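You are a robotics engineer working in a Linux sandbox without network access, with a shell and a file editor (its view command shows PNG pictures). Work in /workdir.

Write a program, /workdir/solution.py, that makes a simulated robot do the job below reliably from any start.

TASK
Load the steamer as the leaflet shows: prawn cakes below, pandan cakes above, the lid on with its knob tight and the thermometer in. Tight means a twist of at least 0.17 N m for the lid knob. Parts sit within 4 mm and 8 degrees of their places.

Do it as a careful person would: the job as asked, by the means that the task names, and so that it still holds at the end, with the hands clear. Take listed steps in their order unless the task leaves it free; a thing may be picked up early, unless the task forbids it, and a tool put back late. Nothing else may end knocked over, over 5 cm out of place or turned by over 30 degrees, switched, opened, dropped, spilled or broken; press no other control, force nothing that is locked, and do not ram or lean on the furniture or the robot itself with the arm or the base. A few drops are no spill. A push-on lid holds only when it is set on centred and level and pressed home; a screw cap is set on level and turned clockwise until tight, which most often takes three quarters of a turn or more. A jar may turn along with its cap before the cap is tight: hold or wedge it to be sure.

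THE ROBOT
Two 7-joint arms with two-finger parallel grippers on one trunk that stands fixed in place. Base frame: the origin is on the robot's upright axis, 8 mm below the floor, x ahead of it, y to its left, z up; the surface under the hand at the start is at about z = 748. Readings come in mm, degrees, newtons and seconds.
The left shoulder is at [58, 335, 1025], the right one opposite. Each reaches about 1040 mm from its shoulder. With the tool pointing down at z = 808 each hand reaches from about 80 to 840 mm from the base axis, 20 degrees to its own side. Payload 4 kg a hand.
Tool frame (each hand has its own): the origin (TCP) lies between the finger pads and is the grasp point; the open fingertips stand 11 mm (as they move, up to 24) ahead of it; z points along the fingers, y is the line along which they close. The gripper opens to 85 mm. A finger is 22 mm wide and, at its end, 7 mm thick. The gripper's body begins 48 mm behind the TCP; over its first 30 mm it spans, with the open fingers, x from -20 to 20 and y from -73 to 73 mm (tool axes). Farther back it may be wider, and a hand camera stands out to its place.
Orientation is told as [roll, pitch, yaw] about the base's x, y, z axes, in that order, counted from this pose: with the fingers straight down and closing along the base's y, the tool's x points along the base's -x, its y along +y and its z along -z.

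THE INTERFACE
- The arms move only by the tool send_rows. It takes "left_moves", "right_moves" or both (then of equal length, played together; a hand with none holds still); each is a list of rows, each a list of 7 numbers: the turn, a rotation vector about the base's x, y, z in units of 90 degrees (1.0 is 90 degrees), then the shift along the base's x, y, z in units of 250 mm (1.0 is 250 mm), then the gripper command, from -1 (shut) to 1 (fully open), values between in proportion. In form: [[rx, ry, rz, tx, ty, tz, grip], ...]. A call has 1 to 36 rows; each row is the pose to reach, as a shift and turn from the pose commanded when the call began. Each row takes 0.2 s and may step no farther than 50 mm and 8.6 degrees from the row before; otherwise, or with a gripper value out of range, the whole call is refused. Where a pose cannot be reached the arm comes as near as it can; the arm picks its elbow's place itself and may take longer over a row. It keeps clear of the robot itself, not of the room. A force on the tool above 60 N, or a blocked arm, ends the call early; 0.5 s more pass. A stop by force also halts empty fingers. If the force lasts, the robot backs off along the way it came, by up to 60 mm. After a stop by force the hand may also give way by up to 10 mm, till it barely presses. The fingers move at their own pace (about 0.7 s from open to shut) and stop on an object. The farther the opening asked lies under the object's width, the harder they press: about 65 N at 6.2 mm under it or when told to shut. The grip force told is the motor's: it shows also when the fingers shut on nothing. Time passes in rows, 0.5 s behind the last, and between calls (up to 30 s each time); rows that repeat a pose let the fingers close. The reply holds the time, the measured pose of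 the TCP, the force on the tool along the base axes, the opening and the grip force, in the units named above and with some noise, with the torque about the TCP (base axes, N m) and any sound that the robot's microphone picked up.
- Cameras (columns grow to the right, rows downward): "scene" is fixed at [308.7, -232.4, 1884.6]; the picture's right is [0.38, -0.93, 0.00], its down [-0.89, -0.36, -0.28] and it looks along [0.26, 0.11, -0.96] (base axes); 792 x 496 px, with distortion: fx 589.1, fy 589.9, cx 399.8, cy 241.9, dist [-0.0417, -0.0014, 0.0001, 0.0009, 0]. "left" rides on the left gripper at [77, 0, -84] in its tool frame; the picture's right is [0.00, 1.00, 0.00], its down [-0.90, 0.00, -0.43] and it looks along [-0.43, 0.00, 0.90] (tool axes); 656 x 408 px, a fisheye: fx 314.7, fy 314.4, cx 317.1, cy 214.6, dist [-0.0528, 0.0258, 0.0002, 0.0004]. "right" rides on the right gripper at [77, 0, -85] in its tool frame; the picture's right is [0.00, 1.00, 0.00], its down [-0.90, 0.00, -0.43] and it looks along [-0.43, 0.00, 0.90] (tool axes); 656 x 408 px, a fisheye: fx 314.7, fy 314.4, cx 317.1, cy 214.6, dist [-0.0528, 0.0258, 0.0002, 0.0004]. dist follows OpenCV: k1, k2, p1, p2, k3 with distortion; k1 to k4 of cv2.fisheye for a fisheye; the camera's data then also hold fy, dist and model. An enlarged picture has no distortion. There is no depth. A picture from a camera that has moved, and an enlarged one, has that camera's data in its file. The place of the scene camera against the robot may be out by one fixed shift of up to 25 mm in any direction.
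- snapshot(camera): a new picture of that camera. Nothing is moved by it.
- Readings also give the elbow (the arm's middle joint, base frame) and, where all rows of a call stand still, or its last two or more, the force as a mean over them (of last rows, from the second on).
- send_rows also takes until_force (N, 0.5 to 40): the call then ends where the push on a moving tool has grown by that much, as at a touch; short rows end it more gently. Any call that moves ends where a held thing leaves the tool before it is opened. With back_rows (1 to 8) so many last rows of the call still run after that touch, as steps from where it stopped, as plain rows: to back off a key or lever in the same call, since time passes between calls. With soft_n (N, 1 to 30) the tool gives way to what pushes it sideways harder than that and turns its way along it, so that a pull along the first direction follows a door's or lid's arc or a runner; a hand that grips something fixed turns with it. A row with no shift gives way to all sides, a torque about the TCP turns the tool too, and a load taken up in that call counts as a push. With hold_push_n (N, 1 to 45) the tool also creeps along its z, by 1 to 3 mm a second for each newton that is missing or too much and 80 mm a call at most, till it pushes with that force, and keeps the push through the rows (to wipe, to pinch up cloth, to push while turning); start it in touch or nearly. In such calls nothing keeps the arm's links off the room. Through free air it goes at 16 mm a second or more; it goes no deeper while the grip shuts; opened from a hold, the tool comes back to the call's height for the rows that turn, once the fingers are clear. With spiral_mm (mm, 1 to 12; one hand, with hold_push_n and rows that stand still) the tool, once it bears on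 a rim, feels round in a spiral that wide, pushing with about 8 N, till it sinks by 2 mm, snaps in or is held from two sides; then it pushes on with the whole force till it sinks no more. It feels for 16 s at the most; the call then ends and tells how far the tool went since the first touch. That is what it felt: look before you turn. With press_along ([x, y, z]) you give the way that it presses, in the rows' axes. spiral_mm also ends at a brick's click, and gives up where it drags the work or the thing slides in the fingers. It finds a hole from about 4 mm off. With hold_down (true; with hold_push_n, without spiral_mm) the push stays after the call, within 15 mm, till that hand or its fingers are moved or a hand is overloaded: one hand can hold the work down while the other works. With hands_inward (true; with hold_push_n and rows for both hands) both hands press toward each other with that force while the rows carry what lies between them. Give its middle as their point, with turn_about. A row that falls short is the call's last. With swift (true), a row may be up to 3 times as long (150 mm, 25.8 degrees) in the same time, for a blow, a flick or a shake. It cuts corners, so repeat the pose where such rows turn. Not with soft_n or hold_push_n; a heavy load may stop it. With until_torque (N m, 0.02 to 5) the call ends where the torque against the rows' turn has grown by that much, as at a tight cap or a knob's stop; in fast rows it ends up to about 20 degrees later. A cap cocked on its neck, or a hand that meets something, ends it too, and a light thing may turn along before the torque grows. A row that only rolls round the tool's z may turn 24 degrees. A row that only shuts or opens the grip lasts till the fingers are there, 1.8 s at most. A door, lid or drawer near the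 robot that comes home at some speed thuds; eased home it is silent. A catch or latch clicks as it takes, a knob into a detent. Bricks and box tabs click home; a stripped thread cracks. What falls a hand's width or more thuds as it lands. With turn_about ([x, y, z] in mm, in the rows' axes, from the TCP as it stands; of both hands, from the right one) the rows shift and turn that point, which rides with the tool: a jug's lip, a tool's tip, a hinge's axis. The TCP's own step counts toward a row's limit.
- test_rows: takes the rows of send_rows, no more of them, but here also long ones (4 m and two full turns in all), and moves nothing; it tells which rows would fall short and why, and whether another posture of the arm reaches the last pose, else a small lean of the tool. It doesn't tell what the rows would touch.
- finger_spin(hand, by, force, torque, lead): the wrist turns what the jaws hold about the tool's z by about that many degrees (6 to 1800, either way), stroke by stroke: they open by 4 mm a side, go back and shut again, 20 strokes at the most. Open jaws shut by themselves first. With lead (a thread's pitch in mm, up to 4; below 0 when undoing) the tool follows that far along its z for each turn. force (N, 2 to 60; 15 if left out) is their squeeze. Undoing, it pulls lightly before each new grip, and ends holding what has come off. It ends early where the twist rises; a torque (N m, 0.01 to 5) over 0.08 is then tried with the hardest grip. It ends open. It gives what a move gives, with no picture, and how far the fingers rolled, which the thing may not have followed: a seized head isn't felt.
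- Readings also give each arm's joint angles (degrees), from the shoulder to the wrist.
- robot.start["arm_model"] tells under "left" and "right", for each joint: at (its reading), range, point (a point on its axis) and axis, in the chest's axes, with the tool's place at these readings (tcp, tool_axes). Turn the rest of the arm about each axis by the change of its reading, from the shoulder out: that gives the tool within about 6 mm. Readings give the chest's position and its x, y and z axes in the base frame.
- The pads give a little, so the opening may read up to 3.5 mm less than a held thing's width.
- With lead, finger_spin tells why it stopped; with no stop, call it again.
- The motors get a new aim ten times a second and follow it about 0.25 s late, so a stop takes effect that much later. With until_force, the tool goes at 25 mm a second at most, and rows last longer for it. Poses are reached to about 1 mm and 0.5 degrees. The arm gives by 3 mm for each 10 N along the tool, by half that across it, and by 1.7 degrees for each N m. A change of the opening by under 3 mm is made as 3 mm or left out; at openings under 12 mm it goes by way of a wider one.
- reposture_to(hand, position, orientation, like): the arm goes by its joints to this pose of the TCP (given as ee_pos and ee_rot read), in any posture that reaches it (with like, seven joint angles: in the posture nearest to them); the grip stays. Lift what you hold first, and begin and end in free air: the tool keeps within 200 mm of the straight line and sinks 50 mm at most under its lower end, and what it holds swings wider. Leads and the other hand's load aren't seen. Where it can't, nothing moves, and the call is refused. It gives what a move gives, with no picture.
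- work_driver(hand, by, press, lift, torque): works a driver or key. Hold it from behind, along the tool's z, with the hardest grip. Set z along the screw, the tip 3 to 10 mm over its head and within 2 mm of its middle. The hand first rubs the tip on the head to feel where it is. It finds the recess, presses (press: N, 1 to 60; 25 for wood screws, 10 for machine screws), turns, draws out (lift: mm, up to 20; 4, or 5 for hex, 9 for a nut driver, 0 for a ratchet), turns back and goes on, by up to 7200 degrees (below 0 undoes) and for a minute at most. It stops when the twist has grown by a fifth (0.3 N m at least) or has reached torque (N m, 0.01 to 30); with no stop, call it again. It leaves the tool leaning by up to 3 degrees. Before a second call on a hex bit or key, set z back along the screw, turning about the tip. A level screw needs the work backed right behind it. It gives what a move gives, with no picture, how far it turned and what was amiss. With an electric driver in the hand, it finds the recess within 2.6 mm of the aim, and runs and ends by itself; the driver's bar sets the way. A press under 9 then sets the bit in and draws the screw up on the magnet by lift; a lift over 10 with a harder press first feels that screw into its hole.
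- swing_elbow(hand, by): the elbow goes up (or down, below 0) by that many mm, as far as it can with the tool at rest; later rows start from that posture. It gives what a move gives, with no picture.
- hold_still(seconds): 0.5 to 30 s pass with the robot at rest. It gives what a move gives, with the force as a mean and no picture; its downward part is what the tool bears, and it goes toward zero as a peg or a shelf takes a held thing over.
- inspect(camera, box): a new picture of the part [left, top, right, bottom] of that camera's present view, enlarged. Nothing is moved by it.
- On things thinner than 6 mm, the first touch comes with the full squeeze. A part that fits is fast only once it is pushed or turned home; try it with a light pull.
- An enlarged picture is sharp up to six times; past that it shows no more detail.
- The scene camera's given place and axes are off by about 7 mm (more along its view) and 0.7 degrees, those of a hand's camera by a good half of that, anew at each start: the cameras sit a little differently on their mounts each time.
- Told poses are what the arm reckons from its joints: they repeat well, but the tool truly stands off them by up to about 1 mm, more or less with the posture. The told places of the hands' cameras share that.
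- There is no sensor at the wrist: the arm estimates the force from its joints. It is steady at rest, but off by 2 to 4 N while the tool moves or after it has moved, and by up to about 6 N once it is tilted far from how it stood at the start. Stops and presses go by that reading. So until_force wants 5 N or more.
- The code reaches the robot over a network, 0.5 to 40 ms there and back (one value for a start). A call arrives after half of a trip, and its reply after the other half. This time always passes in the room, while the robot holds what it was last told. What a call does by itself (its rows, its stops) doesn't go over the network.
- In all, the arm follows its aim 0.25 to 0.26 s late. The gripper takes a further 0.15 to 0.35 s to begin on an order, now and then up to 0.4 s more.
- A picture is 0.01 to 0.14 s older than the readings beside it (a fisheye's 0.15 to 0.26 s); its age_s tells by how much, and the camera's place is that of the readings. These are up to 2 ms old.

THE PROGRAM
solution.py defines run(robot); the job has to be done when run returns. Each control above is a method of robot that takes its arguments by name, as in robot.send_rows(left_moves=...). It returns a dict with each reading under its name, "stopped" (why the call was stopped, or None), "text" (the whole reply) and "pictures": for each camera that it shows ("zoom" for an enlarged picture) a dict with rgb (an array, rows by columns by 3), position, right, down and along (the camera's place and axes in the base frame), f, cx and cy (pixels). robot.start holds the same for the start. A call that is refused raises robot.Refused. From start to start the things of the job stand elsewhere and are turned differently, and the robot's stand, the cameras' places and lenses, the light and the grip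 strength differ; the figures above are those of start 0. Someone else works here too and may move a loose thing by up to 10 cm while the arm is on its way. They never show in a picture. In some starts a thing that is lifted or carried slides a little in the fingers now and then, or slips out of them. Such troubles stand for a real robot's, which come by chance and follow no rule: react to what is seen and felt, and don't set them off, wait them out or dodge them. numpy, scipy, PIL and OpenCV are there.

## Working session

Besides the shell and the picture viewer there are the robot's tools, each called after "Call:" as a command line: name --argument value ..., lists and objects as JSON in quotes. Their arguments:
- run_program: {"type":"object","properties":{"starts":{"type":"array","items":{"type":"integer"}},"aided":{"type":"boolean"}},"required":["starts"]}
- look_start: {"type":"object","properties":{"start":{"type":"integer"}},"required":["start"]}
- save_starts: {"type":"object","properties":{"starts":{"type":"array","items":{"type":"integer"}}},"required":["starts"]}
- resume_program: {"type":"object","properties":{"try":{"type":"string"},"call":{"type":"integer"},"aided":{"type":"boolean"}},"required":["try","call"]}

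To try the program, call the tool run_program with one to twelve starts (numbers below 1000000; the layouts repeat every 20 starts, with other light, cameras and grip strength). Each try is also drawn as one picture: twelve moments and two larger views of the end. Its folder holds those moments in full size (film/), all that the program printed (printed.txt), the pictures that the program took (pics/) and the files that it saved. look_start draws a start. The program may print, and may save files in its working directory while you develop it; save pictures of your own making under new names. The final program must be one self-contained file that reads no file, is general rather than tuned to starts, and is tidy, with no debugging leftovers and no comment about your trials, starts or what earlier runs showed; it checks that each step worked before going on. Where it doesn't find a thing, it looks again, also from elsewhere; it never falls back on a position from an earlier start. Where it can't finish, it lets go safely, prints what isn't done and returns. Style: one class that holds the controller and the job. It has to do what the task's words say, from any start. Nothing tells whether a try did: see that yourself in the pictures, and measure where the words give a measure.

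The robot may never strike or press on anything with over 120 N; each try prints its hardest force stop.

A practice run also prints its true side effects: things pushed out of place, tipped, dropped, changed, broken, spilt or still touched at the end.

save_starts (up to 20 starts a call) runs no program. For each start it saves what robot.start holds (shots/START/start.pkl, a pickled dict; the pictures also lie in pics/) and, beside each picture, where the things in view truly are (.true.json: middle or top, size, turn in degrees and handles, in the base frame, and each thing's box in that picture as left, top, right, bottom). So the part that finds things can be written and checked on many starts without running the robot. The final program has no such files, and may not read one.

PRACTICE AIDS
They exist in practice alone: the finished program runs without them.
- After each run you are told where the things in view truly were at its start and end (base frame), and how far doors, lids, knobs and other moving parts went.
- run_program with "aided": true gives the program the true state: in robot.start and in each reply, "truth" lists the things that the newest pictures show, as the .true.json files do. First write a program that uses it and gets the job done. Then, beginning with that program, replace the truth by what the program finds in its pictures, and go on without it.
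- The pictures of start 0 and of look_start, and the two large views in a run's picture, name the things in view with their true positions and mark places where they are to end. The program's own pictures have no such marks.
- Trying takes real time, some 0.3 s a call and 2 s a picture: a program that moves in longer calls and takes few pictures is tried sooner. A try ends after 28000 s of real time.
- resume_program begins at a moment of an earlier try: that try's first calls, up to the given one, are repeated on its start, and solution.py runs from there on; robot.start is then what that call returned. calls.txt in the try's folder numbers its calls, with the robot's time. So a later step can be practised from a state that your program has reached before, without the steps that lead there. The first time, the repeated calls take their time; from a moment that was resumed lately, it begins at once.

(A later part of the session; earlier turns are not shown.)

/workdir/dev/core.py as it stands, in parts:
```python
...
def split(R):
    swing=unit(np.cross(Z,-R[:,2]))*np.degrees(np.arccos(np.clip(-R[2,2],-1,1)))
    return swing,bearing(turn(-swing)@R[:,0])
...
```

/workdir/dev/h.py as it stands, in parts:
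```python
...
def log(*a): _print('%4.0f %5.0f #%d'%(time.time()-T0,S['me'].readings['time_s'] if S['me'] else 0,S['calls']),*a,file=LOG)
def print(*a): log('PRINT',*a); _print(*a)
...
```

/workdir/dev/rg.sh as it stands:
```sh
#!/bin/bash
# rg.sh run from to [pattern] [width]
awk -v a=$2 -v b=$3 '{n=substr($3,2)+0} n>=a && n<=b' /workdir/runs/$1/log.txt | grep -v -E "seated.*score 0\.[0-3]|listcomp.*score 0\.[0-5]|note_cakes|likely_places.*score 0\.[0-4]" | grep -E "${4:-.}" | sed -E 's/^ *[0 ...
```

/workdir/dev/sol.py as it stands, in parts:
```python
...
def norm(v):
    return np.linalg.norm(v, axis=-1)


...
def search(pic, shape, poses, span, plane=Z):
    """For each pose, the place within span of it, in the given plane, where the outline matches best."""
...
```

```bash
cd /workdir/dev && cat > u9.py <<'EOF'
import sys,glob,numpy as np
np.set_printoptions(precision=1,suppress=True,linewidth=200)
def parse(l):
    tag,kind,v,L=eval(l.split('STATE',1)[1])
    d={}
    T=sorted([t for t in L if t[0]=='steamer tier'],key=lambda t:t[3])
    g=lambda n:next((np.array(t[1:],float) for t in L if t[0].startswith(n)),None)
    d['pot']=g('steamer pot'); d['lid']=g('steamer lid'); d['knob']=g('lid knob')
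    d['t1']=np.array(T[0][1:],float) if len(T)==2 else None; d['t2']=np.array(T[-1][1:],float) if len(T)==2 else None
    d['cups']=[t[5] for t in L if 'cake' in t[0] or 'pandan' in t[0] or 'prawn' in t[0]]
    return tag,kind,v,d
if __name__=='__main__':
  for D in sorted(glob.glob('/workdir/runs/'+sys.argv[1]+'*')):
    print(D); p0=None
    for l in open(D+'/log.txt'):
        if ' PRINT ' in l: print('      ',l.split('PRINT')[1].strip()[:70])
        if ' STATE ' in l:
            tag,kind,v,d=parse(l)
            if d['pot'] is None or d['t1'] is None or d['lid'] is None: print(tag,kind,v,'?'); continue
            if p0 is None: p0=d['pot']
            f=lambda a:' '.join('%3.0f'%x for x in a)
            print('%-5s'%l.split()[2],'%-5s'%tag[:5],kind,v,'pot',f((d['pot']-p0)[[0,1,3]]),'| t1',f((d['t1']-d['pot'])[:3]),'| t2',f((d['t2']-d['pot'])[:3]),'| lid',f((d['lid']-d['pot'])[:4]),f(d['lid'][4:5]),'| cups',max(d['cups']+[0]))
EOF
python3 u9.py 057_start400; python3 u9.py 057_start411
```

```text
/workdir/runs/057_start400
#341  start R 0 pot   0   0   0 | t1   0   1  53 | t2   0   0  91 | lid   1  -2 132   0   0 | cups 0
#355  held  F 1 pot   0   0   0 | t1   0   1  53 | t2   0   0  91 | lid   0   0 134   0   1 | cups 0
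#404  after F 1 pot   0   0   0 | t1   0   1  53 | t2   0   0  91 | lid  -1  -1 132   0   0 | cups 0
#418  held  F 0 pot   1   0   0 | t1   0   0  53 | t2   0   0  91 | lid   0   0 132   1   0 | cups 0
#455  after F 0 pot   1   0   0 | t1   0   0  53 | t2   0   0  91 | lid  -1   0 132   2   0 | cups 0
#469  held  F 1 pot   1   0   0 | t1   0   1  53 | t2   0   0  91 | lid   0   1 133   2   1 | cups 0
#506  after F 1 pot   1   0   0 | t1   0   1  53 | t2   0   0  91 | lid  -1  -1 132   2   0 | cups 0
#520  held  F 0 pot   1   0   0 | t1   0   1  53 | t2   0   0  91 | lid   0   0 132   2   0 | cups 0
#557  after F 0 pot   0   0   0 | t1   0   1  53 | t2   2   0  91 | lid   2   0 132  -8   0 | cups 0
#571  held  F 1 pot   0   0   0 | t1   1   1  53 | t2   2   0  91 | lid   1   0 133  -8   1 | cups 0
#608  after F 1 pot   0   0   0 | t1   0   1  53 | t2   2   0  91 | lid   2   0 132  -8   0 | cups 0
#622  held  F 0 pot   0   0   0 | t1   1   1  53 | t2   2   0  91 | lid   2  -1 132  -8   0 | cups 0
#659  after F 0 pot   0   0   0 | t1   0   1  53 | t2   2   0  91 | lid   1  -1 132  -6   0 | cups 0
#673  held  F 1 pot   0   0   0 | t1   1   1  53 | t2   2   0  91 | lid   3   0 134  -6   1 | cups 0
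#710  after F 1 pot   0   0   0 | t1   0   1  53 | t2   2  -1  91 | lid   2  -1 132   3   0 | cups 0
#724  held  F 0 pot   0   0   0 | t1   1   1  53 | t2   2  -1  91 | lid   2  -1 133   3   0 | cups 0
#761  after F 0 pot   0   0   0 | t1   0   1  53 | t2   1  -1  91 | lid   1  -2 132   5   0 | cups 0
#775  held  R 1 pot   0   0   0 | t1   0   1  53 | t2   1  -1  91 | lid   1  -2 134   5   1 | cups 0
       Setback: stopped in row 2 (right hand): the held thing left the tool; 
#855  after R 1 pot   1  -3   0 | t1   1  -2  53 | t2   1  -4  91 | lid   8  -5 135  -6   7 | cups 0
#870  strai R 1 pot   2  -4   0 | t1   1  -2  53 | t2   1  -4  91 | lid   6  -3 135   6   6 | cups 0
       Setback: the knob is not where it was
#883  after T 0 pot   2  -4   0 | t1   1  -2  53 | t2   1  -4  91 | lid   6  -3 135   6   6 | cups 0
#887  strai T 0 pot   2  -4   0 | t1   1  -2  53 | t2   1  -4  91 | lid   6  -3 135   6   6 | cups 0
       Setback: the knob is not where it was
#900  after T 1 pot   2  -4   0 | t1   1  -2  53 | t2   1  -4  91 | lid   6  -3 135   6   6 | cups 0
#904  strai T 1 pot   2  -4   0 | t1   1  -2  53 | t2   1  -4  91 | lid   6  -3 135   6   6 | cups 0
       Setback: the knob is not where it was
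#918  after T 0 pot   2  -4   0 | t1   1  -2  53 | t2   1  -4  91 | lid   6  -3 135   6   6 | cups 0
#922  strai T 0 pot   2  -4   0 | t1   1  -2  53 | t2   1  -4  91 | lid   6  -3 135   6   6 | cups 0
       Setback: the knob is not where it was
#935  after T 1 pot   2  -4   0 | t1   1  -2  53 | t2   1  -4  91 | lid   6  -3 135   6   6 | cups 0
#939  strai T 1 pot   2  -4   0 | t1   1  -2  53 | t2   1  -4  91 | lid   6  -3 135   6   6 | cups 0
       Setback: the knob is not where it was
#952  after T 0 pot   2  -4   0 | t1   1  -2  53 | t2   1  -4  91 | lid   6  -3 135   6   6 | cups 0
#956  strai T 0 pot   2  -4   0 | t1   1  -2  53 | t2   1  -4  91 | lid   6  -3 135   6   6 | cups 0
       Setback: the knob is not where it was
#969  after T 1 pot   2  -4   0 | t1   1  -2  53 | t2   1  -4  91 | lid   6  -3 135   6   6 | cups 0
#973  strai T 1 pot   2  -4   0 | t1   1  -2  53 | t2   1  -4  91 | lid   6  -3 135   6   6 | cups 0
       Setback: the knob is not where it was
#986  after T 0 pot   2  -4   0 | t1   1  -2  53 | t2   1  -4  91 | lid   6  -3 135   6   6 | cups 0
#990  strai T 0 pot   2  -4   0 | t1   1  -2  53 | t2   1  -4  91 | lid   6  -3 135   6   6 | cups 0
       Setback: the knob is not where it was
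#1003 after T 1 pot   2  -4   0 | t1   1  -2  53 | t2   1  -4  91 | lid   6  -3 135   6   6 | cups 0
#1007 strai T 1 pot   2  -4   0 | t1   1  -2  53 | t2   1  -4  91 | lid   6  -3 135   6   6 | cups 0
       Setback: the knob is not where it was
#1020 after T 0 pot   2  -4   0 | t1   1  -2  53 | t2   1  -4  91 | lid   6  -3 135   6   6 | cups 0
#1024 strai T 0 pot   2  -4   0 | t1   1  -2  53 | t2   1  -4  91 | lid   6  -3 135   6   6 | cups 0
       The steamer is loaded.
/workdir/runs/057_start411
#287  start R 0 pot   0   0   0 | t1   1  -1  53 | t2   1   0  91 | lid   0  -1 132  -2   0 | cups 0
#301  held  F 0 pot   0   0   0 | t1   1  -1  53 | t2   1   0  91 | lid   3   0 133  -3   1 | cups 0
#352  after F 0 pot   0   0   0 | t1   1  -1  53 | t2   2  -1  91 | lid   2   0 132   7   0 | cups 0
#366  held  F 1 pot   0   0   0 | t1   1  -1  53 | t2   2  -1  91 | lid   2  -1 134   7   1 | cups 0
#405  after F 1 pot   0   0   0 | t1   1  -1  53 | t2   2  -2  91 | lid   1  -3 132  -2   0 | cups 0
#419  held  F 0 pot   0   0   0 | t1   1  -1  53 | t2   2  -2  91 | lid   1  -2 133  -2   1 | cups 0
#458  after F 0 pot   0   0   0 | t1   1  -1  53 | t2   1  -3  91 | lid   1  -4 132   1   0 | cups 0
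#472  held  F 1 pot   0   0   0 | t1   1  -1  53 | t2   1  -3  91 | lid   2  -4 134   1   1 | cups 0
#511  after F 1 pot   0   0   0 | t1   2  -2  53 | t2   1  -4  91 | lid   1  -5 132   3   0 | cups 0
#525  held  F 0 pot   0   0   0 | t1   2  -2  53 | t2   1  -4  91 | lid   1  -4 133   2   1 | cups 0
#564  after F 0 pot   0   0   0 | t1   1  -2  53 | t2   1  -4  91 | lid   1  -5 132   2   0 | cups 0
#578  held  F 1 pot   0   0   0 | t1   2  -3  53 | t2   2  -4  91 | lid   4  -5 134  -1   2 | cups 0
#617  after F 1 pot   0   0   0 | t1   1  -3  53 | t2   1  -5  91 | lid   0  -6 132   2   0 | cups 0
#631  held  F 0 pot   0   0   0 | t1   1  -3  53 | t2   1  -5  91 | lid   1  -5 133   2   1 | cups 0
#670  after F 0 pot   1  -1   0 | t1   0  -2  53 | t2   0  -4  91 | lid  -1  -5 132   2   0 | cups 0
#684  held  F 1 pot   1  -1   0 | t1   0  -2  53 | t2   1  -4  91 | lid   3  -4 135  -1   2 | cups 0
#723  after F 1 pot   1  -1   0 | t1   0  -2  53 | t2   0  -4  91 | lid   1  -6 134   2   2 | cups 0
#737  held  R 0 pot   1  -1   0 | t1   0  -2  53 | t2   0  -3  91 | lid   1  -5 133   1   1 | cups 0
#794  after R 0 pot   1  -1   0 | t1   0  -2  53 | t2  -1  -4  91 | lid  -2  -4 132   1   0 | cups 0
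#809  strai R 0 pot   1  -1   0 | t1   0  -2  53 | t2   0  -1  91 | lid   0   0 132   0   0 | cups 0
#823  held  T 1 pot   1  -1   0 | t1   0  -2  53 | t2   0  -1  91 | lid   0  -1 134   0   2 | cups 0
#866  after T 1 pot   1  -1   0 | t1   0  -2  53 | t2   2  -2  91 | lid   1  -2 132  -2   0 | cups 0
#881  strai T 1 pot   1  -1   0 | t1   0  -2  53 | t2   0   0  91 | lid   0   1 132   0   0 | cups 0
#895  held  T 0 pot   1  -1   0 | t1   0  -2  53 | t2   0   0  91 | lid  -1   0 133   0   1 | cups 0
#938  after T 0 pot   1  -1   0 | t1   0  -2  53 | t2   2   0  91 | lid   1   0 132  -1   0 | cups 0
#942  strai T 0 pot   1  -1   0 | t1   0  -2  53 | t2   2   0  91 | lid   1   0 132  -1   0 | cups 0
#956  held  T 1 pot   1  -1   0 | t1   0  -2  53 | t2   2   0  91 | lid   2   0 134  -1   2 | cups 0
#998  after T 1 pot   1  -1   0 | t1   1  -2  53 | t2   3  -1  91 | lid   3   0 132  -2   0 | cups 0
#1013 strai T 1 pot   1  -1   0 | t1   1  -2  53 | t2   1   0  91 | lid   0   1 132   1   0 | cups 0
#1027 held  T 0 pot   1  -1   0 | t1   1  -2  53 | t2   1   0  91 | lid   1   0 133   1   1 | cups 0
#1073 after T 0 pot   1  -1   0 | t1   1  -2  53 | t2   2  -1  91 | lid   2  -1 132  -1   0 | cups 0
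#1088 strai T 0 pot   1  -1   0 | t1   1  -2  53 | t2   2  -1  91 | lid   1   0 132   0   0 | cups 0
#1102 held  T 1 pot   1  -1   0 | t1   1  -2  53 | t2   2  -1  91 | lid   1  -1 134   0   2 | cups 0
#1144 after T 1 pot   1  -1   0 | t1   1  -2  53 | t2   0   0  91 | lid   6  -1 135  -2   6 | cups 0
#1159 strai T 1 pot   1  -1   0 | t1   1  -2  53 | t2   1  -1  91 | lid   5   0 135   4   4 | cups 0
#1173 held  T 0 pot   1  -1   0 | t1   1  -2  53 | t2   1  -1  91 | lid   3  -1 135   4   2 | cups 0
#1216 after T 0 pot   1  -1   0 | t1   1  -2  53 | t2   2  -3  91 | lid   1  -5 132   3   0 | cups 0
#1231 strai T 0 pot   1  -1   0 | t1   1  -2  53 | t2   1  -4  91 | lid   1  -6 132   0   0 | cups 0
#1245 held  T 1 pot   1  -1   0 | t1   1  -2  53 | t2   1  -4  91 | lid   1  -4 134   0   2 | cups 0
#1285 after T 1 pot   1  -1   0 | t1   1  -2  53 | t2   2  -4  91 | lid   3  -4 132  -1   0 | cups 0
#1300 strai T 1 pot   1  -1   0 | t1   1  -2  53 | t2   2  -4  91 | lid   1  -6 132   1   0 | cups 0
#1314 held  T 0 pot   1  -1   0 | t1   1  -2  53 | t2   2  -4  91 | lid   2  -4 133   1   1 | cups 0
#1358 after T 0 pot   1  -1   0 | t1   1  -2  53 | t2   3  -4  91 | lid   2  -3 132  -1   0 | cups 0
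#1373 strai T 0 pot   1  -1   0 | t1   0  -2  53 | t2   0  -4  91 | lid  -1  -6 132   0   0 | cups 0
#1387 held  T 1 pot   1  -2   1 | t1   1  -1  53 | t2   3  -2  91 | lid   4  -2 135  -7   2 | cups 34
#1431 after T 1 pot   2  -3   0 | t1   2  -1  53 | t2   2  -3  91 | lid   6  -4 135  -7   4 | cups 34
#1457 strai T 1 pot   2  -3   0 | t1   2  -1  53 | t2   3  -2  91 | lid   8  -4 135   3   5 | cups 34
       The steamer is loaded.
```

```bash
cd /workdir && dev/rg.sh 057_start411 1373 1392 . 200; echo; dev/rg.sh 057_start400 820 855 . 220 | tail -32
```

```text
#1373 PIC 191 right look_closely
#1373 locate look_closely lid [498.3 -2.5 886.3] yaw -92.0 tilt 0.3 score 0.90 ERR [0.2 -0.6 0.3] yaw -0.0 ttilt 0
#1373 STATE ('straight', 'T', 0, [('pot', 499.0, 4.0, 780.0, -92.0, 0, 742.0, 818.0), ('steamer tier', 499.0, 2.0, 833.0, -92.0, 0, 810.0, 856.0), ('prawn rice c', 542.0, -30.0, 830.0, -171.0, 0, 817.
#1374 r travel<look_down [501.6 -34.5 1063.5] h97 l25 e [-0.6 -0.2 0.4] 0.5 F [-0.6 1.1 0.2] M0.32 o 85.2 0.2 j [1 28 -31 76 -9 70 72] 
#1375 PIC 192 right look_closely
#1375 locate look_closely lid [498.1 -1.6 885.6] yaw -91.5 tilt 0.8 score 0.87 ERR [-0.2 0.6 -0.4] yaw 0.5 ttilt 0
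#1376 r travel<park [519.3 -412.7 982.4] h0 l0 e [-0.7 -0.5 0.6] 0.3 F [0.6 0.9 1.9] M0.25 o 85.2 0.0 j [-9 24 1 87 0 68 11] 
#1377 l travel<tighten [498.8 -2.1 981.1] h-137 l0 e [0.7 -0.5 -0.1] 0.1 F [-0.3 -1.8 1.7] M0.06 o 48.0 0.1 j [23 39 -28 68 18 78 88] 
#1378 l round_knob<knob_offset [498.3 -2.3 977.2] h-137 l0 e [0.2 -0.7 -0] 0.0 F [-0.3 -1.9 1.6] M0.12 o 48.0 0.0 j [23 39 -28 68 18 77 88] GIVE [-0.6 -0.2] 0.7 S1452
#1379 PIC 193 left knob_offset
#1379 fit knob_offset lid knob [497 -3.4 926.3] yaw 0.0 tilt 0.0 score 0.74 ERR [-1 -1.4 1.3] yaw 0.0 ttilt 0
#1381 l round_knob<knob_offset [498.3 -2.3 977.1] h63 l0 e [0.2 -0.7 -0.1] 0.2 F [-1.6 -3.4 -0.6] M0.20 o 48.0 0.0 j [69 51 75 70 -49 92 -66] GIVE [-0.6 -0.2] 0.3 S1452
#1382 PIC 194 left knob_offset
#1382 fit knob_offset lid knob [498.7 -1.5 926.3] yaw 0.0 tilt 0.0 score 0.92 ERR [0.7 0.5 1.3] yaw 0.0 ttilt 0
#1383 r travel<hold_lid [495.6 -68.4 956.1] h-92 l55 e [-0.7 0.3 1] 0.3 F [-2.4 2.2 -2] M0.09 o 24.0 0.1 j [-2 34 -5 107 -66 60 -47] 
#1384 r move<hold_lid [495.4 -68.4 933.3] h-92 l55 e [-0.9 0.3 0.2] 0.2 F [-1.5 1.6 -0.3] M0.22 o 24.0 0.2 j [-3 36 -5 108 -68 58 -43] 
#1385 r move<set_opening [495.5 -67.7 933.7] h-92 l55 e [-0.8 1 0.6] 0.3 F [0.6 8.3 2.6] M-0.20 o 15.5 48.5 j [-3 36 -5 108 -68 58 -43] 
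#1386 r move<hold_lid [495.7 -67.1 937.1] h-92 l56 e [-1.8 0.6 -0.5] 0.9 F [-2.3 5 -2.3] M0.58 o 15.5 47.1 j [-3 36 -5 108 -67 60 -44] 
#1387 STATE ('held', 'T', 1, [('pot', 499.0, 3.0, 780.0, -91.0, 0, 742.0, 818.0), ('steamer tier', 500.0, 2.0, 833.0, -90.0, 0, 810.0, 856.0), ('prawn rice c', 542.0, -30.0, 830.0, -169.0, 0, 817.0, 8
#1388 l round_knob<tighten [499.7 -1.8 960.4] h63 l0 e [0.6 -0.4 -0] 0.2 F [0.3 -3.1 0.9] M0.11 o 48.0 0.0 j [70 52 74 72 -49 89 -66] GIVE [-1.8 0.6] -2.4 S1452
#1389 l move<set_opening [500.9 -2.4 960.8] h63 l0 e [1.8 -1 0.4] 0.2 F [2.1 -3.1 1.8] M0.02 o 34.8 22.1 j [70 53 76 72 -50 90 -65] 
#1390 l move<set_opening [499.4 -1.6 960.1] h63 l0 e [0.3 -0.2 -0.3] 0.4 F [0.4 -3.4 0] M0.12 o 43.5 0.0 j [70 53 76 72 -50 90 -65] 
#1391 l round_knob<stroke [499.7 -1.3 960.4] h3 l0 e [0.6 0.1 0.5] 0.4 F [-0.1 -3.7 0.8] M0.06 o 43.5 0.0 j [54 39 32 72 -20 75 -24] GIVE [-1.6 0.3] -2.9 S1452
#1392 l move<set_opening [499.9 0.3 960.4] h3 l0 e [0.8 1.7 0.5] 0.3 F [0.4 0.9 2.1] M0.09 o 34.8 46.9 j [54 39 33 72 -20 75 -25] 

#828 l round_knob<turn_by_feel [637.9 -22.2 966.3] h-19 l0 e [2 0.9 1.5] 0.8 F [5 0.4 -0.7] M0.29 o 34.6 33.1 j [33 59 6 24 -5 96 -12] GIVE [-1.2 0.6] -3.5 S1455
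#829 l round_knob<turn_by_feel [638.2 -21.9 966.5] h-22 l0 e [2.2 1.2 1.7] 1.1 F [2.7 1.2 -0.6] M0.19 o 34.6 32.5 j [32 59 6 25 -5 95 -9] GIVE [-0.7 0.8] -0.2 S1458
#830 l round_knob<turn_by_feel [637.6 -21.5 966.3] h-25 l0 e [1.7 1.7 1.5] 0.8 F [4.6 1.8 0.1] M0.22 o 34.6 32.7 j [32 59 6 24 -4 97 -6] GIVE [-0.3 0.8] -1.5 S1460
#831 l round_knob<turn_by_feel [636.8 -21.3 966.2] h-29 l0 e [0.5 2.4 1.4] 0.9 F [3.5 4.6 -0.1] M0.17 o 34.6 32.4 j [32 59 5 24 -4 96 -2] GIVE [-0.3 0.6] -1.3 S1464
#832 l round_knob<turn_by_feel [638.1 -21.6 966.1] h-32 l0 e [0.9 2.7 1.3] 0.8 F [1.4 3 -0.7] M0.21 o 34.6 32.1 j [32 60 5 23 -4 97 1] GIVE [-0.3 -0.1] -1.8 S1467
#833 l round_knob<turn_by_feel [638.4 -21.7 966.1] h-36 l0 e [1.3 2.9 1.3] 1.0 F [2.8 4.4 0.5] M0.19 o 35.3 31.9 j [32 59 4 24 -3 96 5] GIVE [-0.4 -0.2] -2.2 S1471
#834 l round_knob<turn_by_feel [638.7 -22.1 966.2] h-39 l0 e [1.8 2.8 1.4] 1.1 F [4.1 3.9 -0.3] M0.36 o 34.6 31.3 j [32 59 4 24 -3 96 8] GIVE [-0.5 -0.1] -2.8 S1474
#835 l round_knob<turn_by_feel [639 -22.1 966.2] h-43 l0 e [2.5 2.9 1.4] 1.1 F [6.5 2.4 -0.5] M0.34 o 34.6 31.3 j [32 59 3 24 -2 96 11] GIVE [-0.8 0.2] -3.0 S1478
#836 l round_knob<turn_by_feel [638.6 -21.6 966.2] h-46 l0 e [2.8 3.4 1.4] 1.2 F [5.8 4.5 0.6] M0.29 o 34.6 30.0 j [32 60 3 24 -2 96 14] GIVE [-0.8 0.2] -3.7 S1481
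#837 l round_knob<turn_by_feel [638.3 -20.9 966.2] h-49 l0 e [2.9 4.5 1.4] 1.1 F [5.8 5.1 -0.4] M0.17 o 34.3 30.0 j [32 59 3 24 -2 96 18] GIVE [-1 0.1] -3.8 S1485
#838 l round_knob<turn_by_feel [638.2 -20.7 966.2] h-52 l0 e [2.9 5.4 1.4] 1.5 F [5.2 5.1 -0.1] M0.44 o 33.9 29.9 j [32 59 2 25 -1 96 20] GIVE [-1.1 -0.1] -4.0 S1488
#839 l round_knob<turn_by_feel [638.7 -20.6 966.2] h-55 l0 e [3.5 5.5 1.4] 1.8 F [5.8 4.7 -0.1] M0.41 o 33.9 30.4 j [32 59 2 24 -1 96 22] GIVE [-2 0.3] -5.1 S1491
#840 l round_knob<turn_by_feel [638.8 -21.2 966.3] h-57 l0 e [4.1 4.9 1.5] 1.7 F [6.9 4.7 -0.1] M0.49 o 34.3 30.0 j [32 59 2 25 -1 96 24] GIVE [-2.3 0] -6.3 S1493
#841 l round_knob<turn_by_feel [639 -20.9 966.3] h-58 l0 e [4.8 5.2 1.5] 1.7 F [6.6 5.3 -0.6] M0.51 o 34.3 30.9 j [32 59 2 25 -1 95 26] GIVE [-2.2 0] -5.7 S1495
#842 l round_knob<turn_by_feel [639 -20.1 966.4] h-60 l0 e [4.9 6 1.6] 1.7 F [8.7 5.9 -0.1] M0.48 o 34.6 31.2 j [32 59 1 25 0 95 28] GIVE [-2.3 0] -6.7 S1497
#843 l round_knob<turn_by_feel [639.2 -19.8 966.5] h-62 l0 e [5.1 6.3 1.7] 1.7 F [8.5 5.1 -0.9] M0.48 o 34.6 31.8 j [32 59 1 24 0 96 29] GIVE [-2.3 0] -6.3 S1499
#844 l round_knob<turn_by_feel [639.4 -19.8 966.5] h-64 l0 e [5.3 6.3 1.7] 1.8 F [8.5 5.9 -1.8] M0.55 o 35.3 32.0 j [32 59 1 24 0 96 31] GIVE [-2.4 -0.2] -6.6 S1500
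#845 l round_knob<turn_by_feel [639.3 -20 966.5] h-65 l0 e [5.2 6.1 1.7] 1.6 F [6.8 7.6 -1.9] M0.44 o 35.3 32.8 j [32 59 1 24 0 96 33] GIVE [-2.5 -0.4] -6.4 S1502
#846 l round_knob<turn_by_feel [640 -20.5 966.2] h-63 l1 e [1.9 1.6 1.4] 2.4 F [0.4 2.3 -2.1] M0.08 o 35.3 32.6 j [31 59 1 24 0 96 32] stopped in row 2 (right hand): the held thing left the tool; the commanded pose is no
#846 PRINT Setback: stopped in row 2 (right hand): the held thing left the tool; the commanded pose is now the measured one
#846 TRACE ['persist', 'tighten', 'stroke', 'stroke', 'turn_by_feel', 'round_knob', 'play', 'play'] stopped in row 2 (right hand): the held thing left the tool; the commanded pose is now the measured one
#847 l move<set_opening [639.8 -20.6 965.3] h-63 l1 e [-0.2 -0.1 -0.9] 0.0 F [-0.4 2.2 -0.2] M-0.06 o 43.8 0.0 j [31 59 1 25 0 96 32] 
#848 l move<let_go [639.7 -20.6 994.4] h-63 l1 e [-0.3 -0.1 -1.8] 0.0 F [0.3 -0.3 -0.9] M0.07 o 43.8 0.0 j [31 61 1 15 0 103 32] 
#848 TRACE ['persist', 'tighten', 'stroke', 'stroke', 'turn_by_feel', 'round_knob', 'play', 'play'] stopped in row 2 (right hand): the held thing left the tool; the commanded pose is now the measured one
#849 r move<set_opening [640 -89.2 943.4] h-89 l56 e [-1 0.8 0.9] 0.7 F [0.7 -2.2 -2.1] M0.30 o 27.6 0.0 j [-1 50 2 74 -61 75 -59] 
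#850 r move<let_go [639.8 -89.4 973.5] h-89 l56 e [-1.2 0.6 1] 0.6 F [0.9 -3 -3.5] M0.23 o 27.6 0.0 j [0 48 2 72 -60 77 -62] 
#851 l travel<park [519.9 386 985.6] h-0 l0 e [-0.1 0.3 -1.1] 0.2 F [-0.6 1.7 0.3] M0.03 o 43.8 0.0 j [3 24 14 88 -6 69 13] 
#852 r unwind<make_ready [518.7 -219 1110.8] h0 l0 e [-1.3 1 0.8] 0.6 F [-0.6 1.8 -1.3] M0.14 o 27.6 0.2 j [16 22 3 67 -1 91 -12] 
#854 r travel<look_down [612.5 -38.9 1068.3] h28 l25 e [0.4 -0.1 0.3] 0.2 F [0.6 -0.3 -2.2] M0.25 o 85.0 0.0 j [25 26 -4 74 2 55 -1] 
#855 PIC 146 right look_closely
#855 locate look_closely lid [645.9 -29.4 892.6] yaw -97.4 tilt 1.1 score 0.70 ERR [-2.6 -0.4 -2.4] yaw 2.6 ttilt 7
#855 STATE ('after', 'R', 1, [('pot', 640.0, -24.0, 786.0, -94.0, 0, 748.0, 824.0), ('steamer tier', 641.0, -26.0, 839.0, -94.0, 0, 816.0, 862.0), ('prawn rice c', 588.0, -21.0, 836.0, -138.0, 0, 823.0, 849.0), ('prawn r
```

```bash
cd /workdir/dev && cat > u10.py <<'EOF'
from u9 import *
rows=[]
for D in sorted(glob.glob('/workdir/runs/057*')):
    prev=None; seq=[]
    for l in open(D+'/log.txt'):
        if ' PRINT ' in l and 'Setback' in l and prev is not None: print(D[-3:],l.split()[2],l.split('PRINT')[1].strip()[:90]) if 'knob is not where' not in l else 0
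        if ' STATE ' in l:
            tag,kind,v,d=parse(l)
            if d['pot'] is None or d['t1'] is None or d['lid'] is None: continue
            if prev is not None and prev['lid'][4]<3:
                n=lambda k:np.linalg.norm((d[k]-prev[k])[:2])
                w=lambda x:(x+36)%72-36
                rows.append((D[-3:],l.split()[2],tag,kind,v,n('pot'),n('t1'),n('t2'),abs(w(d['t2'][3]-prev['t2'][3])),abs(d['lid'][3]-prev['lid'][3]),d['lid'][4],max(d['cups']+[0])-max(prev['cups']+[0]),np.linalg.norm((d['lid']-d['pot'])[:2])))
            prev=d
for tag in('held','after','straight'):
  for kind in 'FRT':
    for v in(0,1):
        R=np.array([r[5:] for r in rows if r[2:5]==(tag,kind,v)],float)
        if len(R): print(tag,kind,v,len(R),'mean pot,t1,t2,t2yaw,lidyaw,lidtilt,cup,lidoff',R.mean(0),'max',R.max(0))
for r in rows:
    if r[11]>3 or r[10]>2 or r[5]>2 or r[8]>2: print(r[:5],np.array(r[5:],float))
EOF
python3 u10.py
```

```text
400 #846 Setback: stopped in row 2 (right hand): the held thing left the tool; the commanded pose i
412 #849 Setback: stopped in row 1 (left hand): the force on the tool passed its limit at 60 N (the
412 #1112 Setback: stopped in row 2 (left hand): the force on the tool passed its limit at 60 N (the
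held F 0 40 mean pot,t1,t2,t2yaw,lidyaw,lidtilt,cup,lidoff [ 0.1  0.2  0.3  0.1  0.3  0.7 -0.   2.1] max [1.  3.6 3.6 1.  2.  1.  0.  5.1]
held F 1 40 mean pot,t1,t2,t2yaw,lidyaw,lidtilt,cup,lidoff [0.  0.2 0.3 0.2 0.6 1.3 0.8 2.1] max [ 0.   2.2  3.2  3.   6.   2.  34.   6.4]
held R 0 4 mean pot,t1,t2,t2yaw,lidyaw,lidtilt,cup,lidoff [0.  0.  0.2 0.  0.5 0.2 0.  3. ] max [0.  0.  1.  0.  1.  1.  0.  5.1]
held R 1 6 mean pot,t1,t2,t2yaw,lidyaw,lidtilt,cup,lidoff [0.  0.  0.  0.  0.3 1.3 0.  2.8] max [0. 0. 0. 0. 1. 2. 0. 4.]
held T 0 40 mean pot,t1,t2,t2yaw,lidyaw,lidtilt,cup,lidoff [0.  0.1 0.2 0.1 0.2 0.6 1.4 2.4] max [ 1.   1.4  2.8  3.   1.   1.  55.   5.4]
held T 1 40 mean pot,t1,t2,t2yaw,lidyaw,lidtilt,cup,lidoff [0.  0.1 0.3 0.2 0.5 1.3 0.8 2.4] max [ 1.   2.   4.   3.   6.   2.  34.   5.8]
after F 0 40 mean pot,t1,t2,t2yaw,lidyaw,lidtilt,cup,lidoff [ 0.1  0.1  0.6  0.1  2.1  0.  -0.5  2.5] max [ 1.4  1.   4.2  1.  13.   0.   0.   5.1]
after F 1 40 mean pot,t1,t2,t2yaw,lidyaw,lidtilt,cup,lidoff [0.  0.2 0.6 0.2 2.1 0.1 0.  2.7] max [0.  1.4 2.2 1.  9.  2.  1.  6.1]
after R 0 4 mean pot,t1,t2,t2yaw,lidyaw,lidtilt,cup,lidoff [0.  0.2 0.9 0.2 2.8 0.  0.2 3.3] max [0.  1.  1.4 1.  5.  0.  1.  4.5]
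after R 1 6 mean pot,t1,t2,t2yaw,lidyaw,lidtilt,cup,lidoff [0.8 1.3 2.  0.8 6.  1.2 0.  3.6] max [ 3.2  6.3  6.1  2.  11.   7.   0.   9.4]
after T 0 41 mean pot,t1,t2,t2yaw,lidyaw,lidtilt,cup,lidoff [0.1 0.3 1.1 0.3 1.4 0.  0.6 2.5] max [ 2.2  1.4  2.2  5.   3.   0.  36.   5.1]
after T 1 40 mean pot,t1,t2,t2yaw,lidyaw,lidtilt,cup,lidoff [0.1 0.3 1.1 0.2 1.6 0.2 0.1 3.2] max [1.4 2.2 3.  2.  5.  6.  1.  7.2]
straight R 0 4 mean pot,t1,t2,t2yaw,lidyaw,lidtilt,cup,lidoff [0.  0.  1.  0.2 1.2 0.  0.  0.2] max [0.  0.  3.2 1.  2.  0.  0.  1. ]
straight R 1 5 mean pot,t1,t2,t2yaw,lidyaw,lidtilt,cup,lidoff [0.  0.2 1.7 0.8 1.4 0.  0.  1.7] max [0.  1.  3.  3.  3.  0.  0.  2.2]
straight T 0 41 mean pot,t1,t2,t2yaw,lidyaw,lidtilt,cup,lidoff [0.  0.  0.8 0.1 1.1 0.  0.  2.3] max [0.  1.  3.2 1.  5.  0.  1.  7.1]
straight T 1 38 mean pot,t1,t2,t2yaw,lidyaw,lidtilt,cup,lidoff [0.  0.  1.  0.1 1.3 0.  0.  1.9] max [0.  1.  4.1 1.  4.  0.  0.  7.1]
('400', '#855', 'after', 'R', 1) [ 3.2  6.3  6.1  2.  11.   7.   0.   9.4]
('403', '#468', 'held', 'F', 1) [0.  0.  3.2 3.  6.  2.  0.  3.2]
('403', '#884', 'straight', 'R', 1) [0.  1.  1.4 3.  3.  0.  0.  1.4]
('403', '#1248', 'held', 'T', 1) [0.  1.  4.  3.  5.  2.  0.  3.6]
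('403', '#1499', 'after', 'T', 0) [1.  1.  1.  5.  1.  0.  9.  4.5]
('411', '#1144', 'after', 'T', 1) [0.  0.  2.2 1.  2.  6.  0.  6.1]
('411', '#1387', 'held', 'T', 1) [ 1.   1.   3.2  2.   6.   2.  34.   4.5]
('411', '#1431', 'after', 'T', 1) [1.4 2.2 2.  1.  1.  4.  0.  7.2]
('412', '#859', 'after', 'T', 0) [ 1.   1.   1.4  1.   1.   0.  36.   3.2]
('412', '#1121', 'after', 'T', 0) [  2.2   0.    2.    0.    3.    0.  -17.    2.8]
('414', '#303', 'held', 'F', 1) [ 0.   2.   2.2  1.   3.   0.  34.   2. ]
('414', '#1087', 'held', 'T', 0) [ 0.   1.4  1.   3.   0.   0.  55.   3.2]
```

```bash
cd /workdir/dev && cat > u11.py <<'EOF'
from u9 import *
import re
rows=[]
vec=lambda l,k:np.array(re.search(k+r' \[(.*?)\]',l)[1].split(),float)
for D in sorted(glob.glob('/workdir/runs/057*')):
    prev=None; H=[]
    for l in open(D+'/log.txt'):
        if ' r move<hold_lid' in l or (' r move<set_opening' in l): H.append(l)
        if ' STATE ' in l:
            tag,kind,v,d=parse(l)
            if d['pot'] is None or d['t1'] is None or d['lid'] is None: continue
            if tag=='held' and prev['lid'][4]<3:
                a,b,c=H[-3:]
                w=lambda x:(x+36)%72-36
                pop=abs(w(d['t2'][3]-prev['t2'][3]))>1.5 or max(d['cups'])-max(prev['cups'])>3 or np.linalg.norm((d['t2']-prev['t2'])[:2])>2.5
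                rows.append((D[-3:],l.split()[2],v,pop,(prev['lid']-prev['t2'])[:2],(prev['t2']-prev['t1'])[:2],vec(b,' e')-vec(a,' e'),vec(c,' e')-vec(a,' e'),(d['t2']-prev['t2'])[:2],(d['lid']-prev['lid'])[:3]))
            prev=d
for r in rows:
    if r[3] or np.linalg.norm(r[6])>0.75: print(*r)
print(len(rows),'close',np.mean([r[6] for r in rows],0),np.std([r[6] for r in rows],0))
for v in(0,1): print('lift',np.mean([r[7] for r in rows if r[2]==v],0),np.std([r[7] for r in rows if r[2]==v],0),'lid',np.mean([r[9] for r in rows if r[2]==v],0),np.std([r[9] for r in rows if r[2]==v],0))
import collections
print(collections.Counter((round(np.linalg.norm(r[4]),1),r[3]) for r in rows))
EOF
python3 u11.py; cd ..; grep -h STATE runs/057_start414/log.txt | sed -n '1,2p' | cut -c1-1500; dev/rg.sh 057_start412 835 850 . 200
```

```text
402 #1190 1 False [-1.  1.] [ 0. -1.] [-0.9 -0.2 -0.1] [-0.9 -0.2  0.1] [0. 0.] [ 0. -1.  3.]
403 #468 1 True [0. 1.] [-1.  2.] [-0.3 -0.5 -0.3] [-0.4  0.4 -0.5] [ 3. -1.] [ 4. -1.  3.]
403 #680 1 False [ 0. -1.] [-1. -1.] [0.7 0.3 0.8] [0.3 0.4 0. ] [0. 0.] [-1.  2.  2.]
403 #1109 1 True [ 1. -1.] [ 1. -2.] [ 0.  -0.1  0.1] [ 0.   0.2 -0.2] [-3.  1.] [-3.  2.  3.]
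403 #1248 1 True [ 2. -1.] [ 1. -1.] [ 0.   0.4 -0.6] [-0.3  0.1 -0.3] [-4.  0.] [-7.  1.  3.]
404 #354 1 True [ 0. -1.] [ 0. -2.] [-0.1  0.   0.1] [ 0.1  0.3 -0.2] [ 3. -1.] [5. 1. 3.]
404 #1339 1 False [-2.  1.] [1. 1.] [-0.2 -0.2  0.8] [-0.9 -0.2  0. ] [0. 0.] [ 2. -1.  3.]
409 #615 1 False [-1. -1.] [-1. -1.] [ 0.  -0.3  1. ] [ 0.3 -0.3  0.4] [0. 0.] [1. 0. 4.]
409 #1418 1 False [-1.  0.] [0. 0.] [ 0.5 -0.2  0.6] [ 1.   0.  -0.2] [0. 0.] [3. 0. 4.]
410 #639 0 False [-1.  0.] [-2. -1.] [0.8 0.1 0.1] [ 0.6  0.3 -0.1] [0. 0.] [1. 0. 3.]
410 #837 1 False [1. 2.] [-1. -2.] [ 0.9 -0.2  0.4] [ 0.4 -0.8  0.2] [0. 0.] [-1. -2.  5.]
410 #1030 0 True [0. 2.] [-1. -2.] [-0.1  0.  -0.1] [ 0.2  0.5 -0.5] [2. 2.] [ 1. -2.  3.]
410 #1210 1 False [0. 0.] [1. 0.] [-0.1 -0.1  1.1] [-0.6  0.1  0.1] [0. 0.] [-1.  1.  5.]
411 #684 1 False [-1. -1.] [ 0. -2.] [-0.1  0.1 -0.8] [-0.1  0.4 -0.8] [1. 0.] [4. 1. 3.]
411 #1027 0 False [-1.  1.] [0. 2.] [ 0.7 -0.7  0.5] [ 0.5 -0.3 -0.5] [0. 0.] [ 1. -1.  1.]
411 #1387 1 True [-1. -2.] [ 0. -2.] [0.1 0.7 0.4] [-0.9  0.3 -0.7] [3. 1.] [5. 3. 3.]
414 #303 1 True [0. 1.] [0. 0.] [-1.4  0.8  0.4] [ 0.3 -0.3 -2.4] [-1.  2.] [-2. -1.  2.]
414 #368 0 True [1. 1.] [ 0. -2.] [-0.7 -0.9  0.4] [-0.3 -0.5 -1.8] [3. 2.] [ 1. -1.  0.]
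414 #1087 0 True [-2. -2.] [0. 1.] [ 0.6 -0.8  1.2] [ 0.1 -0.8 -1.8] [ 0. -1.] [2. 1. 0.]
170 close [-0.  -0.   0.1] [0.3 0.2 0.3]
lift [ 0.1  0.  -0.9] [0.4 0.4 0.7] lid [0.6 0.1 1.5] [1.3 1.3 0.9]
lift [-0.  -0.  -0.7] [0.4 0.4 0.7] lid [0.7 0.2 3. ] [1.7 1.2 1.1]
Counter({(np.float64(1.0), np.False_): 55, (np.float64(1.4), np.False_): 38, (np.float64(2.2), np.False_): 33, (np.float64(0.0), np.False_): 19, (np.float64(2.0), np.False_): 15, (np.float64(1.0), np.True_): 3, (np.float64(1.4), np.True_): 2, (np.float64(2.2), np.True_): 2, (np.float64(3.2), np.False_): 1, (np.float64(2.0), np.True_): 1, (np.float64(2.8), np.True_): 1})
 641   498 #289 STATE ('start', 'R', 0, [('steamer pot', 575.0, 102.0, 769.0, -84.0, 0, 731.0, 807.0), ('steamer tier', 575.0, 102.0, 822.0, 60.0, 0, 799.0, 845.0), ('prawn rice c', 565.0, 50.0, 819.0, 41.0, 0, 806.0, 832.0), ('prawn rice c', 621.0, 75.0, 819.0, -134.0, 0, 806.0, 832.0), ('prawn rice c', 615.0, 138.0, 819.0, 139.0, 0, 806.0, 832.0), ('prawn rice c', 522.0, 96.0, 819.0, -39.0, 0, 806.0, 832.0), ('prawn rice c', 554.0, 150.0, 819.0, -86.0, 0, 806.0, 832.0), ('steamer tier', 575.0, 102.0, 860.0, -83.0, 0, 837.0, 883.0), ('pandan rice ', 622.0, 76.0, 857.0, -159.0, 0, 844.0, 870.0), ('pandan rice ', 554.0, 151.0, 857.0, 13.0, 0, 844.0, 870.0), ('pandan rice ', 614.0, 137.0, 857.0, -56.0, 0, 844.0, 870.0), ('pandan rice ', 564.0, 49.0, 857.0, -45.0, 0, 844.0, 870.0), ('pandan rice ', 523.0, 97.0, 857.0, -22.0, 0, 844.0, 870.0), ('steamer lid', 575.0, 103.0, 901.0, -87.0, 0, 875.0, 927.0), ('lid knob', 575.0, 103.0, 931.0, 147.0, 0, 919.0, 942.0)])
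 676   524 #303 STATE ('held', 'F', 1, [('steamer pot', 575.0, 102.0, 769.0, -84.0, 0, 731.0, 807.0), ('steamer tier', 575.0, 104.0, 822.0, 60.0, 0, 799.0, 845.0), ('prawn rice c', 564.0, 52.0, 819.0, 43.0, 0, 806.0, 832.0), ('prawn rice c', 621.0, 76.0, 819.0, -134.0, 0, 806.0, 832.0), ('prawn rice c', 615.0, 138.0, 819.0, 140.0, 0, 806.0, 832.0), ('prawn rice c', 522.0, 97.0, 819.0, -39.0, 0, 806.0, 832.0), ('prawn rice c', 553.0, 152.0, 819.0, -86.0, 0, 806.0, 832.0), ('steamer tier', 574.0, 104.0, 860.0, -82.0, 0, 837.0, 883.0), ('pandan rice ', 620.0, 82.0, 860.0, -163.0, 28, 835.0, 885.0), ('pandan rice ', 608.0, 140.0, 859.0, -57.0, 33, 831.0, 888.0), ('pandan rice ', 562.0, 55.0, 859.0, -7.0, 34, 830.0, 889.0), ('pandan rice ', 519.0, 100.0, 859.0, -14.0, 33, 830.0, 888.0), ('steamer lid', 573.0, 102.0, 903.0, -84.0, 0, 876.0, 930.0), ('lid knob', 573.0, 102.0, 933.0, 149.0, 0, 921.0, 945.0)])
#835 l move<set_opening [584.1 -53 954.5] h49 l0 e [0.8 0.3 0.8] 0.2 F [-0.6 -0.4 2.2] M-0.07 o 34.5 64.5 j [47 54 36 41 -29 90 -73] 
#836 r move<set_opening [581.2 -119.6 930.2] h-92 l55 e [-0.3 0.4 -0.8] 0.3 F [0.9 4.2 -0.3] M0.19 o 19.2 0.0 j [-3 44 3 92 -64 69 -49] 
#837 l round_knob<turn_by_feel [583.7 -53.8 953.4] h45 l0 e [0.6 -0.1 -0.3] 0.4 F [-0.1 -1.2 -0.5] M-0.07 o 34.5 64.4 j [47 55 36 41 -28 90 -70] GIVE [-0.4 0.4] 0.7 S1400
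#838 l round_knob<turn_by_feel [583.1 -53.1 953.3] h42 l0 e [0.3 0.2 -0.4] 0.2 F [-0.4 -0.8 0] M-0.05 o 34.5 64.3 j [47 55 35 41 -28 90 -66] GIVE [-0.3 0.3] 0.9 S1404
#839 l round_knob<turn_by_feel [583.2 -53.2 953.3] h38 l0 e [0.3 0.2 -0.4] 0.2 F [-1.6 -1.4 -0.1] M-0.10 o 34.5 64.0 j [47 54 34 41 -27 90 -63] GIVE [-0.3 0.4] 0.7 S1407
#840 l round_knob<turn_by_feel [583.2 -53.2 953.3] h34 l0 e [0.2 0.3 -0.4] 0.2 F [-1.1 -1.3 0.3] M-0.12 o 34.5 64.1 j [46 54 34 41 -27 90 -60] GIVE [-0.4 0.3] 0.7 S1411
#841 l round_knob<turn_by_feel [583.2 -53.2 953.3] h31 l0 e [0.2 0.4 -0.4] 0.3 F [-1 -0.9 -0.5] M-0.17 o 34.5 64.5 j [46 54 33 41 -26 90 -56] GIVE [-0.3 0.3] 0.7 S1414
#842 l round_knob<turn_by_feel [583.2 -53.2 953.3] h27 l0 e [0.1 0.5 -0.3] 0.3 F [-0.6 -0.5 -0.7] M-0.12 o 34.5 64.2 j [46 54 32 41 -26 90 -53] GIVE [-0.3 0.3] 0.7 S1418
#843 l round_knob<turn_by_feel [584 -53.6 953.6] h24 l0 e [0.9 0.1 -0] 0.3 F [0.4 -0.7 -1.1] M-0.09 o 34.5 64.4 j [46 54 32 41 -25 90 -50] GIVE [-0.4 0.4] 0.7 S1422
#844 l round_knob<turn_by_feel [583.6 -53.1 953.6] h20 l0 e [1 0.4 -0] 0.2 F [0.4 -0.9 -1] M-0.04 o 34.5 63.9 j [46 54 31 41 -24 89 -46] GIVE [-0.8 0.8] -0.8 S1425
#845 l round_knob<turn_by_feel [583.6 -53.3 953.6] h17 l0 e [1.2 0.4 -0] 0.4 F [2 -0.1 -0.9] M-0.01 o 34.5 64.3 j [46 54 31 41 -24 89 -43] GIVE [-0.8 0.6] -1.6 S1429
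#846 l round_knob<turn_by_feel [583.3 -53.8 953.2] h14 l0 e [1.1 -0.1 -0.4] 0.3 F [2.8 -1.5 -0.7] M0.09 o 34.5 64.3 j [46 54 30 41 -24 89 -40] GIVE [-0.9 0.3] -2.1 S1432
#847 l round_knob<turn_by_feel [583.1 -53.8 953.2] h11 l0 e [0.9 -0.5 -0.4] 0.5 F [1.2 0 -0.7] M0.01 o 34.5 64.3 j [45 54 29 41 -23 89 -38] GIVE [-1.1 0.4] -2.3 S1435
#848 l round_knob<turn_by_feel [583.1 -53.8 953.2] h8 l0 e [0.8 -0.8 -0.4] 0.5 F [1.5 -2.5 -1.9] M0.15 o 34.5 63.8 j [45 54 29 41 -23 89 -35] GIVE [-1.1 0.4] -2.3 S1438
#849 l round_knob<turn_by_feel [582.7 -52.7 952.4] h9 l1 e [0.3 -0.1 -1.2] 3.6 F [-0.8 -1.4 -0.7] M-0.06 o 34.5 63.4 j [45 54 29 40 -22 90 -36] stopped in row 1 (left hand): the force on the tool pass
#849 PRINT Setback: stopped in row 1 (left hand): the force on the tool passed its limit at 60 N (the readings are from after the stop); the commanded pose is now the measured one
#849 TRACE ['persist', 'tighten', 'stroke', 'stroke', 'turn_by_feel', 'round_knob', 'play', 'play'] stopped in row 1 (left hand): the force on the tool passed its limit at 60 N (the readings are from 
#850 l move<set_opening [583 -52 954.7] h9 l1 e [0.3 0.7 2.3] 0.5 F [-1 -0.4 0.7] M-0.18 o 42.5 0.0 j [45 54 29 41 -22 89 -35] 
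```

```bash
cd /workdir && ls; ls pics | head -50; ls runs | head -12; ls runs/001*/ runs/001*/pics | head -40
```

```text
__pycache__
dev
pics
runs
shots
solution.py
start0
a.png
b.png
m0.png
m12.png
m16.png
m4.png
m8.png
002_start1
003_start0
004_start0
005_start0
006_start4
007_start4
008_start4
009_start4
010_start4
011_start4
012_start4
013_start4ls: cannot access 'runs/001*/': No such file or directory
ls: cannot access 'runs/001*/pics': No such file or directory
```

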